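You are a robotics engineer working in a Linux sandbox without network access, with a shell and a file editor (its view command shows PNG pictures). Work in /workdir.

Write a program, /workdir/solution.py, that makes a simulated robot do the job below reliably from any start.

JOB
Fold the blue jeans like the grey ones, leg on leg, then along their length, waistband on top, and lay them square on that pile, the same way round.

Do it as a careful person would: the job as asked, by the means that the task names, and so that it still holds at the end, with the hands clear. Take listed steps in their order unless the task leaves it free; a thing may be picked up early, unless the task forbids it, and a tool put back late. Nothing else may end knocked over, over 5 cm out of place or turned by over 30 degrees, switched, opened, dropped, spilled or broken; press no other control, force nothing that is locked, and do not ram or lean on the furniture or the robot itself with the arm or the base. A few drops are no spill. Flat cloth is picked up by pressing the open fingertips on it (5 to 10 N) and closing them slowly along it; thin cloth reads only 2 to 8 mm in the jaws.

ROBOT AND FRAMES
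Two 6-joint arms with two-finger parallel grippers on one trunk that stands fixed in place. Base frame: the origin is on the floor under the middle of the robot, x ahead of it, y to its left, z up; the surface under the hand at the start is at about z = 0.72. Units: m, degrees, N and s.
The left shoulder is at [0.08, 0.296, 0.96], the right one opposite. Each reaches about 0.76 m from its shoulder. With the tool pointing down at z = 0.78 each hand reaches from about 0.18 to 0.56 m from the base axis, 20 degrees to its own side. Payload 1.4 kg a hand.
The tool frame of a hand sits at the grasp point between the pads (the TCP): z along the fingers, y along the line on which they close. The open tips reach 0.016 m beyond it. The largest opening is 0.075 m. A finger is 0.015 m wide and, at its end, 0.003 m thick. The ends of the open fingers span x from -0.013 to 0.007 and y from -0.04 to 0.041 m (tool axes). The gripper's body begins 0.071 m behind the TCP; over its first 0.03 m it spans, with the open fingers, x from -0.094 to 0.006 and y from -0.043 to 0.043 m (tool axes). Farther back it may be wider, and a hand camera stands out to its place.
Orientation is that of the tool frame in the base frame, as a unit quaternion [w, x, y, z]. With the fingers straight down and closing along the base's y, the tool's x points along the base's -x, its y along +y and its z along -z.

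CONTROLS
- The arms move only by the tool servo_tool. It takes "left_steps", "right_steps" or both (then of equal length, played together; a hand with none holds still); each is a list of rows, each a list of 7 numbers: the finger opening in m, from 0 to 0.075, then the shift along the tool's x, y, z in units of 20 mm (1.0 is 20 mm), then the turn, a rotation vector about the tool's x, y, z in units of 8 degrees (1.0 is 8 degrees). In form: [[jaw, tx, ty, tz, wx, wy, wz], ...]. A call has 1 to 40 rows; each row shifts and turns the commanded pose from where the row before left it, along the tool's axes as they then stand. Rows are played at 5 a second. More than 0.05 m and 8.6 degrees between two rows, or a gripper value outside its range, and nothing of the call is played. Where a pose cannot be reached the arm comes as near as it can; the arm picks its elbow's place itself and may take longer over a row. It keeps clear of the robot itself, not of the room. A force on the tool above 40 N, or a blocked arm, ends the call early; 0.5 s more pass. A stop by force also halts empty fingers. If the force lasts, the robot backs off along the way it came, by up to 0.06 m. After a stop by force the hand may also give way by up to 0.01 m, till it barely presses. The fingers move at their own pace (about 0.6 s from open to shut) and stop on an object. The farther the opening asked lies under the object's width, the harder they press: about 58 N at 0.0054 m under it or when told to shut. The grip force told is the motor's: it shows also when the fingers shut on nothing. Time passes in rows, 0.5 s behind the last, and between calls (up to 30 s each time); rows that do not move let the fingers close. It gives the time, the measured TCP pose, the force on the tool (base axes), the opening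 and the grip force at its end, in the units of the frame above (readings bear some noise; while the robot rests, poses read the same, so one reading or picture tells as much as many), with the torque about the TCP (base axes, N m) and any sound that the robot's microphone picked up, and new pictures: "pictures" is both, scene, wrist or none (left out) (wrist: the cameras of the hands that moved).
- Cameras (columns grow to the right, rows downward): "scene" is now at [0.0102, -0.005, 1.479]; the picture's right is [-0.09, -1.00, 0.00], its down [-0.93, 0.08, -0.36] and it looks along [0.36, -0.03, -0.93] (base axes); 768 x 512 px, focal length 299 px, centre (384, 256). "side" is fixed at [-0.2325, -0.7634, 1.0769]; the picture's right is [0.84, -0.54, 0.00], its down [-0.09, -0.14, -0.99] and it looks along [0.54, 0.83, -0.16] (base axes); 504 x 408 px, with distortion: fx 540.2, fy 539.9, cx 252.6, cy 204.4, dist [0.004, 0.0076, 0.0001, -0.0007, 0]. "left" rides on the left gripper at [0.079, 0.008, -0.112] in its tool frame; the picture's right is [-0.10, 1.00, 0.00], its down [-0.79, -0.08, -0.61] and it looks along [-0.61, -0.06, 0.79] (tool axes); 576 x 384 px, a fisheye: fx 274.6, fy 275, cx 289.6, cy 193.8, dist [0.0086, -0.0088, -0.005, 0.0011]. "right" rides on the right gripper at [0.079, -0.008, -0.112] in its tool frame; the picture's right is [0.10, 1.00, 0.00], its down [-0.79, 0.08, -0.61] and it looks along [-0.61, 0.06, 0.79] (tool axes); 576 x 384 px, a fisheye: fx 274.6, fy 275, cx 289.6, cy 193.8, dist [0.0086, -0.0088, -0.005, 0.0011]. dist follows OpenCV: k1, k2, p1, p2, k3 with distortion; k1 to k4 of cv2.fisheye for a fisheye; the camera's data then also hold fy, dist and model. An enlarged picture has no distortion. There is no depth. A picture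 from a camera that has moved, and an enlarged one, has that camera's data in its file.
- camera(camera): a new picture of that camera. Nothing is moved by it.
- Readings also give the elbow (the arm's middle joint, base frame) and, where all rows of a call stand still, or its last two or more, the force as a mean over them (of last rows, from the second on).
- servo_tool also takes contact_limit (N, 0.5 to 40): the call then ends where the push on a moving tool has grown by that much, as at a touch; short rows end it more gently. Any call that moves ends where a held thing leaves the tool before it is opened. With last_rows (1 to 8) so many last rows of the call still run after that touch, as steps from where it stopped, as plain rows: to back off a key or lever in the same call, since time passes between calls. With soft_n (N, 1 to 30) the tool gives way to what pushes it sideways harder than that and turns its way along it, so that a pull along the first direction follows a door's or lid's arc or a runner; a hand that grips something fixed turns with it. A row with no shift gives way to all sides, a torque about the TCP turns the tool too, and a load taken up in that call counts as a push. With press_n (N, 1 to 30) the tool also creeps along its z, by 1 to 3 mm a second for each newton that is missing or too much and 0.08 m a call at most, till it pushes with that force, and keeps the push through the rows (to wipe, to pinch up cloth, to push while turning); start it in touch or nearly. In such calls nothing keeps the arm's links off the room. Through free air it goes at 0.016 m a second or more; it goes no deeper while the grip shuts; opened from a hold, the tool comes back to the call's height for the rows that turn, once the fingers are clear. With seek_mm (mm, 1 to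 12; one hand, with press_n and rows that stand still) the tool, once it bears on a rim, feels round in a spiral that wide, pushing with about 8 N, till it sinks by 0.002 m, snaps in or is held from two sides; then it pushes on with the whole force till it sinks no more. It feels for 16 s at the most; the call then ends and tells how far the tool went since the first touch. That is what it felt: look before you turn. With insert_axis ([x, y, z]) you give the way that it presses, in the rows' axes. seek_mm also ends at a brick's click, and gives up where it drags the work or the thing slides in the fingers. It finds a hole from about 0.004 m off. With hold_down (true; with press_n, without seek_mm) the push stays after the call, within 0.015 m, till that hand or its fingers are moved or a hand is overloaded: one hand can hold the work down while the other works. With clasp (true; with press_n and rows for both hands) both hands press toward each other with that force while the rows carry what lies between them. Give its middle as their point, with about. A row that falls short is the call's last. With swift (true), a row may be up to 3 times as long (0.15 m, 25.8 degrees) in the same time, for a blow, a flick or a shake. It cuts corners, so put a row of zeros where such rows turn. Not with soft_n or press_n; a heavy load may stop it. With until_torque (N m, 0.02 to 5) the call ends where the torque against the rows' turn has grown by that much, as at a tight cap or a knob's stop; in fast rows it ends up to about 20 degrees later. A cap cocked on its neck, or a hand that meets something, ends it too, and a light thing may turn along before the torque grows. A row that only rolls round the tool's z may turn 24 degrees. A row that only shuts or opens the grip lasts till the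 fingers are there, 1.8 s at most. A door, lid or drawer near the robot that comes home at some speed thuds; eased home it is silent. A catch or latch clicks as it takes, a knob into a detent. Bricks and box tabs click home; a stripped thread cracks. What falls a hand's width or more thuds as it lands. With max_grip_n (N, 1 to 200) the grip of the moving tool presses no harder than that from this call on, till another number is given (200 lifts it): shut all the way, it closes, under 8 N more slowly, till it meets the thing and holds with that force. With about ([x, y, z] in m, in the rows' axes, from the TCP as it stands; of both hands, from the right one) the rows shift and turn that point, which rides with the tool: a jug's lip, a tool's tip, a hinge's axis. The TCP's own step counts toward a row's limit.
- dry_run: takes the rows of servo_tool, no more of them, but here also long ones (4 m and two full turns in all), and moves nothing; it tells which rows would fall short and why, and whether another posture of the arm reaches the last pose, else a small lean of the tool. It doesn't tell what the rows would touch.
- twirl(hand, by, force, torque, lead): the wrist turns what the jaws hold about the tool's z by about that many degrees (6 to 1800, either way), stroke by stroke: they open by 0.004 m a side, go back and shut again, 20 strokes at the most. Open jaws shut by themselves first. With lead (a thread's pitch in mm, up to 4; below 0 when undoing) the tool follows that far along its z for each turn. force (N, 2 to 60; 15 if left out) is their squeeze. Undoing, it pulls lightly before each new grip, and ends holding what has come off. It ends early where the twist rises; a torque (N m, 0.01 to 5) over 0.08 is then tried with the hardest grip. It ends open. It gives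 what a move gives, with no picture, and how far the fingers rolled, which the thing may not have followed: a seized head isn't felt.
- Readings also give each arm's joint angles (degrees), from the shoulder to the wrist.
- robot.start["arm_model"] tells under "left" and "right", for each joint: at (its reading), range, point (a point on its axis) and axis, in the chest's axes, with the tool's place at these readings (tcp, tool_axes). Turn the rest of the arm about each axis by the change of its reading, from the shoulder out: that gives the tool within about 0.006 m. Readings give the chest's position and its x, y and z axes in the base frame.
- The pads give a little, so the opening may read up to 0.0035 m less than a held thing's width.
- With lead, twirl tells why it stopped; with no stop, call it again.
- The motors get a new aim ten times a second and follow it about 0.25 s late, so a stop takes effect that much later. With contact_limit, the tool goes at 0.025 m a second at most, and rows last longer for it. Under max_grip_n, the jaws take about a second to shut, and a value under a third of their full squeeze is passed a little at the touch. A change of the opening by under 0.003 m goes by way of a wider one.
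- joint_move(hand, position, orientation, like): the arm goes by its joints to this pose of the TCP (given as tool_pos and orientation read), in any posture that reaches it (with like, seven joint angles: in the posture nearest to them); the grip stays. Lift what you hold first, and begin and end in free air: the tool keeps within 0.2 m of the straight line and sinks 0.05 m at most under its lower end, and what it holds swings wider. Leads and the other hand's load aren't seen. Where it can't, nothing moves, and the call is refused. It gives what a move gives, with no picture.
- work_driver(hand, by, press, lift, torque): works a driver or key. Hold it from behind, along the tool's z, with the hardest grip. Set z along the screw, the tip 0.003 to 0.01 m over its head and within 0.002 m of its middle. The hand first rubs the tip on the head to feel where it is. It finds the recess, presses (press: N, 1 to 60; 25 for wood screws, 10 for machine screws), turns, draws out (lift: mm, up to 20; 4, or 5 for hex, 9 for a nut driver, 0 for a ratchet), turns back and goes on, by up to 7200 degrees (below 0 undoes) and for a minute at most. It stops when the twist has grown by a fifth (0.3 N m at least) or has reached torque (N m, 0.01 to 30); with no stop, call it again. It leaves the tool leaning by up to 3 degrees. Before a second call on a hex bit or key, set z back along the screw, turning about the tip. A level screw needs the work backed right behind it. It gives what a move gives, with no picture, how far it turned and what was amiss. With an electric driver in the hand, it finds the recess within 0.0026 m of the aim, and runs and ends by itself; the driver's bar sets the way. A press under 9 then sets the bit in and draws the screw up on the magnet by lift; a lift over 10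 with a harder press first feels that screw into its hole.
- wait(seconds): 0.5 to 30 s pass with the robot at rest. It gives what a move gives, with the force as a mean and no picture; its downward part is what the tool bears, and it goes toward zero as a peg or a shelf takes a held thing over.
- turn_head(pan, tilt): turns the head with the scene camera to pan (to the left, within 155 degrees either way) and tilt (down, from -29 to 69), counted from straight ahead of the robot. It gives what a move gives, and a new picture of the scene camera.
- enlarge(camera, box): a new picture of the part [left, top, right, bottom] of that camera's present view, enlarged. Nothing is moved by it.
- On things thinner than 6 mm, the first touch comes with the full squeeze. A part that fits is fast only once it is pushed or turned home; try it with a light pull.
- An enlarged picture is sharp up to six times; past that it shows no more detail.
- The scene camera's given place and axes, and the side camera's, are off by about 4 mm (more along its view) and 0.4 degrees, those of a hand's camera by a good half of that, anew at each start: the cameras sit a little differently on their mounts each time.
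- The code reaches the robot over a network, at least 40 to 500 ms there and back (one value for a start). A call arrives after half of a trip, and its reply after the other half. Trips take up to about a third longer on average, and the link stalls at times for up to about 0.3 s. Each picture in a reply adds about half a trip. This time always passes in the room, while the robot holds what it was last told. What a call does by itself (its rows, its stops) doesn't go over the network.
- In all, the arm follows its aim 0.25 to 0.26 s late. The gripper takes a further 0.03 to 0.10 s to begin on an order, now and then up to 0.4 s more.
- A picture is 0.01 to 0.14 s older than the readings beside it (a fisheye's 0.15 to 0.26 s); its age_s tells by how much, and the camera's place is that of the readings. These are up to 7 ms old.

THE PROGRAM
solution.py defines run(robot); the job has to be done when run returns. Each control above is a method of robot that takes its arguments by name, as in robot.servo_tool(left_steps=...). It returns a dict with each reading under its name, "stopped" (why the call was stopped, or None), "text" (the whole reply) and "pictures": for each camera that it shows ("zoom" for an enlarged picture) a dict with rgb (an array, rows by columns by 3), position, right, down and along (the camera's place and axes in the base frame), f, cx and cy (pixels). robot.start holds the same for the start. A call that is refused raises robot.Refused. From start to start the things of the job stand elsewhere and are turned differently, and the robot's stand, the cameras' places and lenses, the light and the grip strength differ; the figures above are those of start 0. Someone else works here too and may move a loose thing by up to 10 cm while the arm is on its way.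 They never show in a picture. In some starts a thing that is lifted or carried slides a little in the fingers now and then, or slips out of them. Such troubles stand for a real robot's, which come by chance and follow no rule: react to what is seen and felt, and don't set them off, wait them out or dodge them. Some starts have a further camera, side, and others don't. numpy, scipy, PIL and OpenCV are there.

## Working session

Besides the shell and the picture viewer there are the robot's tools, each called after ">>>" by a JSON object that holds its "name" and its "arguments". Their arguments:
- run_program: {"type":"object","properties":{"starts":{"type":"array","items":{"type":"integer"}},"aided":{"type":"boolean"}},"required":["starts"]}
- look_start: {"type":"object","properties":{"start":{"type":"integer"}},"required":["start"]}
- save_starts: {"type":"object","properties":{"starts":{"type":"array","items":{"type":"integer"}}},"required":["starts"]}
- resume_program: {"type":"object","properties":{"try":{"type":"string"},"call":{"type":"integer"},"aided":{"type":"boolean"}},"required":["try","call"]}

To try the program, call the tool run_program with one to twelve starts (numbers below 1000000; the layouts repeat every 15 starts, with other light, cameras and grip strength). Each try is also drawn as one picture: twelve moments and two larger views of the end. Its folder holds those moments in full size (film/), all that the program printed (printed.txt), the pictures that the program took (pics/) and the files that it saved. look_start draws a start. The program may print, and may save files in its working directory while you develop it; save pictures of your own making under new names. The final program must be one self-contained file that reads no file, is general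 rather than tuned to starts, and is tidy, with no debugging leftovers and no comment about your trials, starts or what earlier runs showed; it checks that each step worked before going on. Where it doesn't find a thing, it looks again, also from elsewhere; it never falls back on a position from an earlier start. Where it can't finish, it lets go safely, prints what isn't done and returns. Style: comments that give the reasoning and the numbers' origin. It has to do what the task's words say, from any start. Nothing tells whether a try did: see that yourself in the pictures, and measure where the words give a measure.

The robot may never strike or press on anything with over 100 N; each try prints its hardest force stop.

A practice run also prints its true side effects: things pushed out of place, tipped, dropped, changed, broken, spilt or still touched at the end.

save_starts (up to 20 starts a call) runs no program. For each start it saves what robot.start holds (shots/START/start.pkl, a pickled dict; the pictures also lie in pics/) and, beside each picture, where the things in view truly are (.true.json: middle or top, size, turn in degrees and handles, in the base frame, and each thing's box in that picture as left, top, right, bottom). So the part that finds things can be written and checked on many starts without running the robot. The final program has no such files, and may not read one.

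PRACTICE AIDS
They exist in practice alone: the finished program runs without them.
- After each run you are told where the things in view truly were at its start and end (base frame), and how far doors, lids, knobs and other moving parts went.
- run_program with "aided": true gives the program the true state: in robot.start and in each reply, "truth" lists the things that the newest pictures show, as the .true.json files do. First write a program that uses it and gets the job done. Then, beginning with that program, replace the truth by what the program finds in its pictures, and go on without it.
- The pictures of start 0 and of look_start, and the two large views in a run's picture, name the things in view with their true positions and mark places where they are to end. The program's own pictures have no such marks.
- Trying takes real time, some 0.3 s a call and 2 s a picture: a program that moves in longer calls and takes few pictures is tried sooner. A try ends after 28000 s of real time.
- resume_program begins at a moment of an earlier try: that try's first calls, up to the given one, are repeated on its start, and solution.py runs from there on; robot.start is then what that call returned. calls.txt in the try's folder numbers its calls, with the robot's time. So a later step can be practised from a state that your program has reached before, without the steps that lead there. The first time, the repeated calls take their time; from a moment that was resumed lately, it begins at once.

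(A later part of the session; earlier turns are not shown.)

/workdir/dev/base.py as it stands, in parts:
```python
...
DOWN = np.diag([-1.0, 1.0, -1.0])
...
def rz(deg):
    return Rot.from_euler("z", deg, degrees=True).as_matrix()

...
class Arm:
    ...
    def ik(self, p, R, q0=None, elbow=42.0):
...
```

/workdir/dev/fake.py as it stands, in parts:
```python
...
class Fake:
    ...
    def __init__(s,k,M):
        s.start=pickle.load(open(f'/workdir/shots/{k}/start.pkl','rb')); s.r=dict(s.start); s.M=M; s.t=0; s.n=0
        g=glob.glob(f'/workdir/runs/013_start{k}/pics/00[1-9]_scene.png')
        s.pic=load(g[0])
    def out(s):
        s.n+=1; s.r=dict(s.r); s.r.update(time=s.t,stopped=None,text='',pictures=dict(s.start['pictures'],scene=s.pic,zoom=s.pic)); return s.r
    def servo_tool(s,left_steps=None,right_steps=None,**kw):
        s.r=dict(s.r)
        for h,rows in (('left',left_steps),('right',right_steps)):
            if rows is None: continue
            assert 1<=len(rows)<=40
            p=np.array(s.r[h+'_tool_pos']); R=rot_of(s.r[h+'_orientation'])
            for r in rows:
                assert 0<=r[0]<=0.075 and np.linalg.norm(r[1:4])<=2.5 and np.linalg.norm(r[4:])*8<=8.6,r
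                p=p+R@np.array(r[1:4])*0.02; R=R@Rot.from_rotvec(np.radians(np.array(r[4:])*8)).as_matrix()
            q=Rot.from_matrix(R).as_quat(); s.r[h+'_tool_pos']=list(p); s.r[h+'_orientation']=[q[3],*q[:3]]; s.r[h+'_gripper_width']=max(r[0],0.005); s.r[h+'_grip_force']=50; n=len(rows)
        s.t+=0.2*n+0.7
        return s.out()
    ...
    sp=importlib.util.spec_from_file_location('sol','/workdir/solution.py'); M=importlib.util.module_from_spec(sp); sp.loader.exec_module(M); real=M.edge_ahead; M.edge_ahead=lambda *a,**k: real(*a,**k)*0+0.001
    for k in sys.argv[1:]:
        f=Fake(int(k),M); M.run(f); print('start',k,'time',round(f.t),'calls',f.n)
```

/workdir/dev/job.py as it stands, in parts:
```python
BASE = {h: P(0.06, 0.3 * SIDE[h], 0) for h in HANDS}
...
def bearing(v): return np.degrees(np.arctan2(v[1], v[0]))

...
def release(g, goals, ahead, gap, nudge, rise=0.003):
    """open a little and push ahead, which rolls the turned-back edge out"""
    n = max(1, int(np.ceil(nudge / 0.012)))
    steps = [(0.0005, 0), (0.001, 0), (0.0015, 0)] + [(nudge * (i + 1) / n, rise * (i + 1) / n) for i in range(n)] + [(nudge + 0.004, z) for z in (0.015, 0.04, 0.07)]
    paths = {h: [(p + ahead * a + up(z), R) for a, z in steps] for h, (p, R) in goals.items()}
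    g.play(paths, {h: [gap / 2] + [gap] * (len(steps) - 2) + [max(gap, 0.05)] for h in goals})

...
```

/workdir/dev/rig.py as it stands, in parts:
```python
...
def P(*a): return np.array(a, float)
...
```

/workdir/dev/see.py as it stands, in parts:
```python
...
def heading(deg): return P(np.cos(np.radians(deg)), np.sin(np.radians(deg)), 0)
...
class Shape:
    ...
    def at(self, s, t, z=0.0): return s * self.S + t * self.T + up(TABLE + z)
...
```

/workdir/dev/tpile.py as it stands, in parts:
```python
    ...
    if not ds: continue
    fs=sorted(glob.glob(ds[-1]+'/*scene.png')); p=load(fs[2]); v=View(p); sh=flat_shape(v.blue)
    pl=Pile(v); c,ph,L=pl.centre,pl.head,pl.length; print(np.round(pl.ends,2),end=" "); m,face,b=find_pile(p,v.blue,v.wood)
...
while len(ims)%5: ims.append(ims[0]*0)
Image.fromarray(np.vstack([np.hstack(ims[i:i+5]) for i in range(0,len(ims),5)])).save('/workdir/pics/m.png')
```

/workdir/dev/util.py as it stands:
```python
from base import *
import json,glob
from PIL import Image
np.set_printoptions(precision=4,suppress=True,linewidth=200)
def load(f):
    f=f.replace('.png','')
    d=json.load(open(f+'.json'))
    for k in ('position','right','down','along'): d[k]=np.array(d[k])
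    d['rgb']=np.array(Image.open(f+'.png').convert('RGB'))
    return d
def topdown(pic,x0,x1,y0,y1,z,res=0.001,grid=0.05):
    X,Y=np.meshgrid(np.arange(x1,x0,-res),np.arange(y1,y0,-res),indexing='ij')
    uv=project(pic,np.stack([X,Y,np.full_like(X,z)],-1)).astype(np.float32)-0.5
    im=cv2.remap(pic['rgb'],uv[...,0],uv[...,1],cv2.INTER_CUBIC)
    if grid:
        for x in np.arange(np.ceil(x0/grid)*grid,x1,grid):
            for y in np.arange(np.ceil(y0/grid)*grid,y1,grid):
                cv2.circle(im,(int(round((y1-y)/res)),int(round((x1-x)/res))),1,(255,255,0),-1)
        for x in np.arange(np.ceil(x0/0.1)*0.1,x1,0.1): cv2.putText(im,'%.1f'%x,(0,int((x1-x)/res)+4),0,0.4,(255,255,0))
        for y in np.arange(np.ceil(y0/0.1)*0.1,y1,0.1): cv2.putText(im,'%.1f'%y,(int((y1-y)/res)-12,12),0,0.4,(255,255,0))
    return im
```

```bash
cd /workdir/dev; python3 - <<'E'
s=open('fake.py').read()
a=s.index("        g=glob.glob(f'/workdir/runs/013"); b=s.index("    def out(")
s=s[:a]+'''        fs=sorted(glob.glob(f'/workdir/runs/024_start{k}/pics/*.png')); s.stage=0
        s.pics=[[[f for f in fs if f.endswith('scene.png')][2]]*2]+[(fs[i-1],f) for i,f in enumerate(fs) if f.endswith('zoom.png') and fs[i-1].endswith('scene.png')]
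        s.pics=[(load(a),load(b)) for a,b in s.pics]
'''+s[b:]
s=s.replace("scene=s.pic,zoom=s.pic","scene=s.pics[min(s.stage,len(s.pics)-1)][0],zoom=s.pics[min(s.stage,len(s.pics)-1)][1]")
s=s.replace("max(r[0],0.005)","max(r[0],0.011)")
s=s.replace("    for k in sys.argv[1:]:","    rel=M.release\n    def release(*a,**k): rel(*a,**k); f.stage+=1\n    M.release=release\n    for k in sys.argv[1:]:")
open('fake.py','w').write(s)
E
rm -f log.txt; python3 fake.py 0 2 4 8 14 7; grep -v 'settle\|^  w \|^down\|^tight\|^adv\|off ' log.txt | cut -c1-130
```

```text
start 0 time 122 calls 48
pile [ 0.359 -0.507  0.   ] 0.0 0.264 [-0.2067 -0.04  ]
legs
strip 0.725 0.1113 -92.2 [0.1339 0.1642 0.186  0.1741 0.1387 0.1269]
  flap left 0.012080908 0.066
  flap right 0.018627167 0.028
  gap 0.086 pull 0.00
  extra 0.192 head -92.2
hems   t=61.1 R [0.285 0.056 0.73 ] err [-3. -3. -5.] [-2.  0. -0.] F [-0.6  0.4 -0.6] w 0.011 
  extra 0.001 head -89.8
  side from near 0.133 end [ 0.321 -0.138  0.72 ] offset [-0.0098 -0.0036 -0.    ]
waist  t=76.2 L [ 0.349 -0.116  0.738] err [ 1. -6. -7.] [-1. -0.  1.] F [ 0.1  0.2 -0.3] w 0.011 
carry 0.29 0.0515 0.193 -93.8
  near far 0.2336 0.4196 end [0.2299 0.4163] t 0.3186
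lift   t=101.4 R [ 0.312 -0.063  1.046] err [-3. -3. 12.] [ 1. -1.  1.] F [-0.6  0.4 -0.6] w 0.011 
over   t=107.5 R [ 0.185 -0.519  1.038] err [ 3. -4. -8.] [ -3.   6. -34.] F [-0.6  0.4 -0.6] w 0.011 
laid   t=113.4 R [ 0.456 -0.513  0.78 ] err [-2.  2. -6.] [0. 2. 0.] F [-0.6  0.4 -0.6] w 0.011 
pile [ 0.3995 -0.6912  0.    ] -7.6961 0.2635 [-0.0994  0.0701]
legs
strip 0.722 0.122 -89.3 [0.1522 0.1861 0.2068 0.198  0.1601 0.124 ]
  flap left 0.01339221 0.059
  flap right 0.012933493 0.024
  gap 0.094 pull 0.11
pull   t=48.8 L [0.397 0.287 0.745] err [1. 1. 2.] [-1.  0. -1.] F [-0.1 -1.  -0.1] w 0.011 
  extra 0.301 head -90.7
hems   t=65.0 R [ 0.309 -0.117  0.729] err [ 6.  5. -6.] [ 0. -1. -1.] F [-0.1 -0.5  0.3] w 0.011 
  extra 0.128 head -90.0
hems   t=88.6 R [0.312 0.047 0.73 ] err [-4. -3. -6.] [-2.  0. -1.] F [-0.1 -0.5  0.3] w 0.011 
  extra 0.070 head -98.7
hems   t=113.2 R [0.384 0.106 0.72 ] err [ -8.  -0. -15.] [-0.  1. -1.] F [-0.1 -0.5  0.3] w 0.011 Traceback (most recent call last):
  File "/workdir/dev/fake.py", line 33, in <module>
    f=Fake(int(k),M); M.run(f); print('start',k,'time',round(f.t),'calls',f.n)
                      ~~~~~^^^
  File "/workdir/solution.py", line 578, in run
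    fold_length(g,sh,pile)
    ~~~~~~~~~~~^^^^^^^^^^^
  File "/workdir/solution.py", line 511, in fold_length
    legs = legs_shape(look(g, hands=['right'], tag='legs').blue, sh.head) if pull or attempt else sh
           ~~~~~~~~~~^^^^^^^^^^^^^^^^^^^^^^^^^^^^^^^^^^^^^^^^^^^^^^^^^^^^
  File "/workdir/solution.py", line 490, in legs_shape
    sh = Shape(mask, sh.head + np.degrees(np.polyfit(ss, [sh.across(s)[0] for s in ss], 1)[0]))
                                                          ~~~~~~~~~^^^
  File "/workdir/solution.py", line 242, in across
    return np.percentile(t, [0.5, 99.5])
           ~~~~~~~~~~~~~^^^^^^^^^^^^^^^^
    return _quantile_unchecked(
        a, q, axis, out, overwrite_input, method, keepdims, weights)
    return _ureduce(a,
                    func=_quantile_ureduce_func,
    ...<5 lines>...
                    overwrite_input=overwrite_input,
                    method=method)
    r = func(a, **kwargs)
    result = _quantile(arr,
                       quantiles=q,
    ...<2 lines>...
                       out=out,
                       weights=wgt)
    slices_having_nans = np.isnan(arr[-1, ...])
                                  ~~~^^^^^^^^^
IndexError: index -1 is out of bounds for axis 0 with size 0
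```

```bash
cd /workdir/dev; grep -h '^over' ../runs/024_start{0,1,2,3,4,5,7,8,9,13,14}/log.txt | cut -c1-100; cat > kin.py <<'E'
from util import *
import pickle
for f in ('base','rig','see','job'): exec(open(f+'.py').read())
st=pickle.load(open('/workdir/shots/0/start.pkl','rb')); arm=Arm(st,'right')
arm.range=arm.range.astype(float); arm.range[5]=[-400,400]
def q6(tip,yaw,lam,mu,seed):
    # lam: tips lean toward tool +y (horizontal), mu: toward tool +x
    R=rz(yaw)@DOWN; R=R@Rot.from_euler('x',-lam,degrees=True).as_matrix()@Rot.from_euler('y',mu,degrees=True).as_matrix()
    q0=arm.at.copy(); q0[0]=bearing(tip-BASE['right']); q0[5]=q0[0]-yaw
    q,m,b=arm.ik(tip,R,q0,45); return q[5] if (m<0.003 and b<2) else np.nan
T={0:(.358,-.507,-88),1:(.349,-.503,-76),2:(.398,-.686,-96),3:(.408,-.523,-92),5:(.375,-.574,-112),6:(.413,-.549,-87),8:(.506,-.446,-105),13:(.382,-.49,-81),14:(.394,-.619,-93)}
print('A touch-down: rows mu 0,15,25; cols lam (+ = tips back)')
for k,(x,y,t) in T.items():
    D=heading(t+90); p=P(x,y,0.98)-D*0.13; f=P(x,y,0.79)+D*0.09
    print(k,[[round(v) if v==v else None for v in (q6(p,t+180,l,m,0) for l in (-40,-20,0,15))] for m in (0,15,25)],'final',[round(q6(f,t+180,-10,m,0)) for m in (0,15,25)])
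print('B grip, yaw 177, tips lean +y by 20 (lam=-20); cols mu 0,15,25')
for x in (0.30,0.34,0.38,0.43):
    print(x,[(y,[round(v) if v==v else None for v in (q6(P(x,y,0.73),177,-20,m,0) for m in (0,15,25))]) for y in (-0.15,-0.08,0,0.08,0.15)])
E
python3 kin.py
```

```text
over   t=126.7 R [ 0.218 -0.506  1.044] err [  1.   6. -17.] [  3.   1. -11.] F [2.1 1.4 0.6] w 0.01
over   t=156.9 R [ 0.21  -0.537  1.033] err [  3.   9. -22.] [  3.   2. -28.] F [-2.   1.7 -4.9] w 0
over   t=146.1 R [ 0.256 -0.669  1.037] err [ -2.   8. -24.] [  9.  -3. -22.] F [-3.6  5.3 -5. ] w 0
over   t=139.3 R [ 0.269 -0.515  1.036] err [ -5.   9. -16.] [  4.   2. -10.] F [-0.1  1.9 -0.3] w 0
over   t=127.5 R [ 0.292 -0.366  1.039] err [-9.  3. -7.] [ 1.  2. -1.] F [3.7 2.  0.1] w 0.0117 
over   t=129.2 R [ 0.228 -0.504  1.063] err [ -7.   7. -16.] [ 3.  2. -1.] F [-1.7  3.5 -7.9] w 0.01
over   t=150.9 R [ 0.234 -0.556  1.021] err [ -5.   6. -21.] [  5.   1. -11.] F [ 1.7  0.2 -0.6] w 0
over   t=150.8 R [ 0.364 -0.403  1.04 ] err [-7.  4. -9.] [ 2.  2. -1.] F [ 4.5 -0.2  0.2] w 0.0095 
over   t=160.0 R [ 0.252 -0.538  1.04 ] err [  2.   8. -24.] [  6.   2. -15.] F [ 0.   0.7 -0.9] w 0
over   t=147.0 R [ 0.267 -0.5    1.013] err [  1.   7. -15.] [  3.   2. -15.] F [1.3 1.7 0.4] w 0.00
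over   t=161.4 R [ 0.261 -0.603  1.047] err [ -1.  10. -25.] [  7.  -0. -19.] F [-1.9  3.5 -5.6] w 0
A touch-down: rows mu 0,15,25; cols lam (+ = tips back)
0 [[-162, -149, -137, None], [-143, -137, -129, -123], [-131, -129, -125, -120]] final [-116, -110, -107]
1 [[-185, -169, -156, -146], [-170, -160, -151, -143], [-158, -154, -149, -143]] final [-127, -121, -118]Traceback (most recent call last):
  File "/workdir/dev/kin.py", line 15, in <module>
    print(k,[[round(v) if v==v else None for v in (q6(p,t+180,l,m,0) for l in (-40,-20,0,15))] for m in (0,15,25)],'final',[round(q6(f,t+180,-10,m,0)) for m in (0,15,25)])
                                                                                                                            ~~~~~^^^^^^^^^^^^^^^^^^^^^
ValueError: cannot convert float NaN to integer
```

```bash
cd /workdir/dev; sed -i "s/\[round(q6(f,t+180,-10,m,0)) for m in (0,15,25)\]/np.round([q6(f,t+180,-20,m,0) for m in (0,15,25)])/" kin.py; python3 kin.py
```

```text
A touch-down: rows mu 0,15,25; cols lam (+ = tips back)
0 [[-162, -149, -137, None], [-143, -137, -129, -123], [-131, -129, -125, -120]] final [-117. -110. -107.]
1 [[-185, -169, -156, -146], [-170, -160, -151, -143], [-158, -154, -149, -143]] final [-129. -122. -118.]
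2 [[-151, -147, -141, None], [-138, -140, -137, -134], [-131, -136, -136, -134]] final [-125. -120. -118.]
3 [[-140, -134, -126, None], [-124, -123, -119, -115], [-116, -117, -115, -112]] final [-112. -106. -103.]
5 [[-116, -113, -109, None], [-102, -102, -100, None], [-95, -95, -95, -94]] final [-102.  -96.  -93.]
6 [[-152, -145, -137, None], [-136, -136, -131, -126], [-128, -130, -128, -125]] final [-120. -114. -111.]
8 [[-86, -86, -87, None], [-77, -77, -79, None], [-70, -71, -73, None]] final [-88. -83. -79.]
13 [[-165, -152, -141, None], [-146, -141, -134, -128], [-136, -135, -130, -125]] final [-120. -113. -110.]
14 [[-152, -147, -139, None], [-138, -138, -135, -130], [-131, -134, -133, -130]] final [-123. -117. -114.]
B grip, yaw 177, tips lean +y by 20 (lam=-20); cols mu 0,15,25
0.3 [(-0.15, [-150, -139, -132]), (-0.08, [-136, -126, -120]), (0, [-124, -116, -112]), (0.08, [-117, -110, -107]), (0.15, [-112, -106, -104])]
0.34 [(-0.15, [-154, -145, -139]), (-0.08, [-141, -132, -127]), (0, [-129, -122, -118]), (0.08, [-121, -115, -112]), (0.15, [-116, -111, -108])]
0.38 [(-0.15, [-157, -149, -144]), (-0.08, [-145, -137, -132]), (0, [-134, -127, -123]), (0.08, [-126, -120, -117]), (0.15, [-120, -115, -113])]
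0.43 [(-0.15, [-160, -152, -148]), (-0.08, [-149, -142, -138]), (0, [-139, -132, -129]), (0.08, [-130, -125, -122]), (0.15, [-125, -120, -118])]
```

```bash
cd /workdir/dev; cat > tl.py <<'E'
from util import *
ims=[]
for k in range(15):
    ds=sorted(glob.glob(f'/workdir/runs/0[12][0-9]_start{k}/pics'))
    fs=sorted(glob.glob(ds[-1]+'/*scene.png')); p=load(fs[2]) if len(fs)>2 else load(fs[-1])
    a=topdown(p,0.1,0.85,-0.95,0.9,0.72,0.0036,grid=0.1)[:208,:513].copy(); cv2.putText(a,str(k),(250,200),0,0.6,(255,255,255),2); ims.append(a)
Image.fromarray(np.vstack([np.hstack(ims[i:i+3]) for i in range(0,15,3)])).save('/workdir/pics/m.png')
E
python3 tl.py
```

```text
(no output)
```

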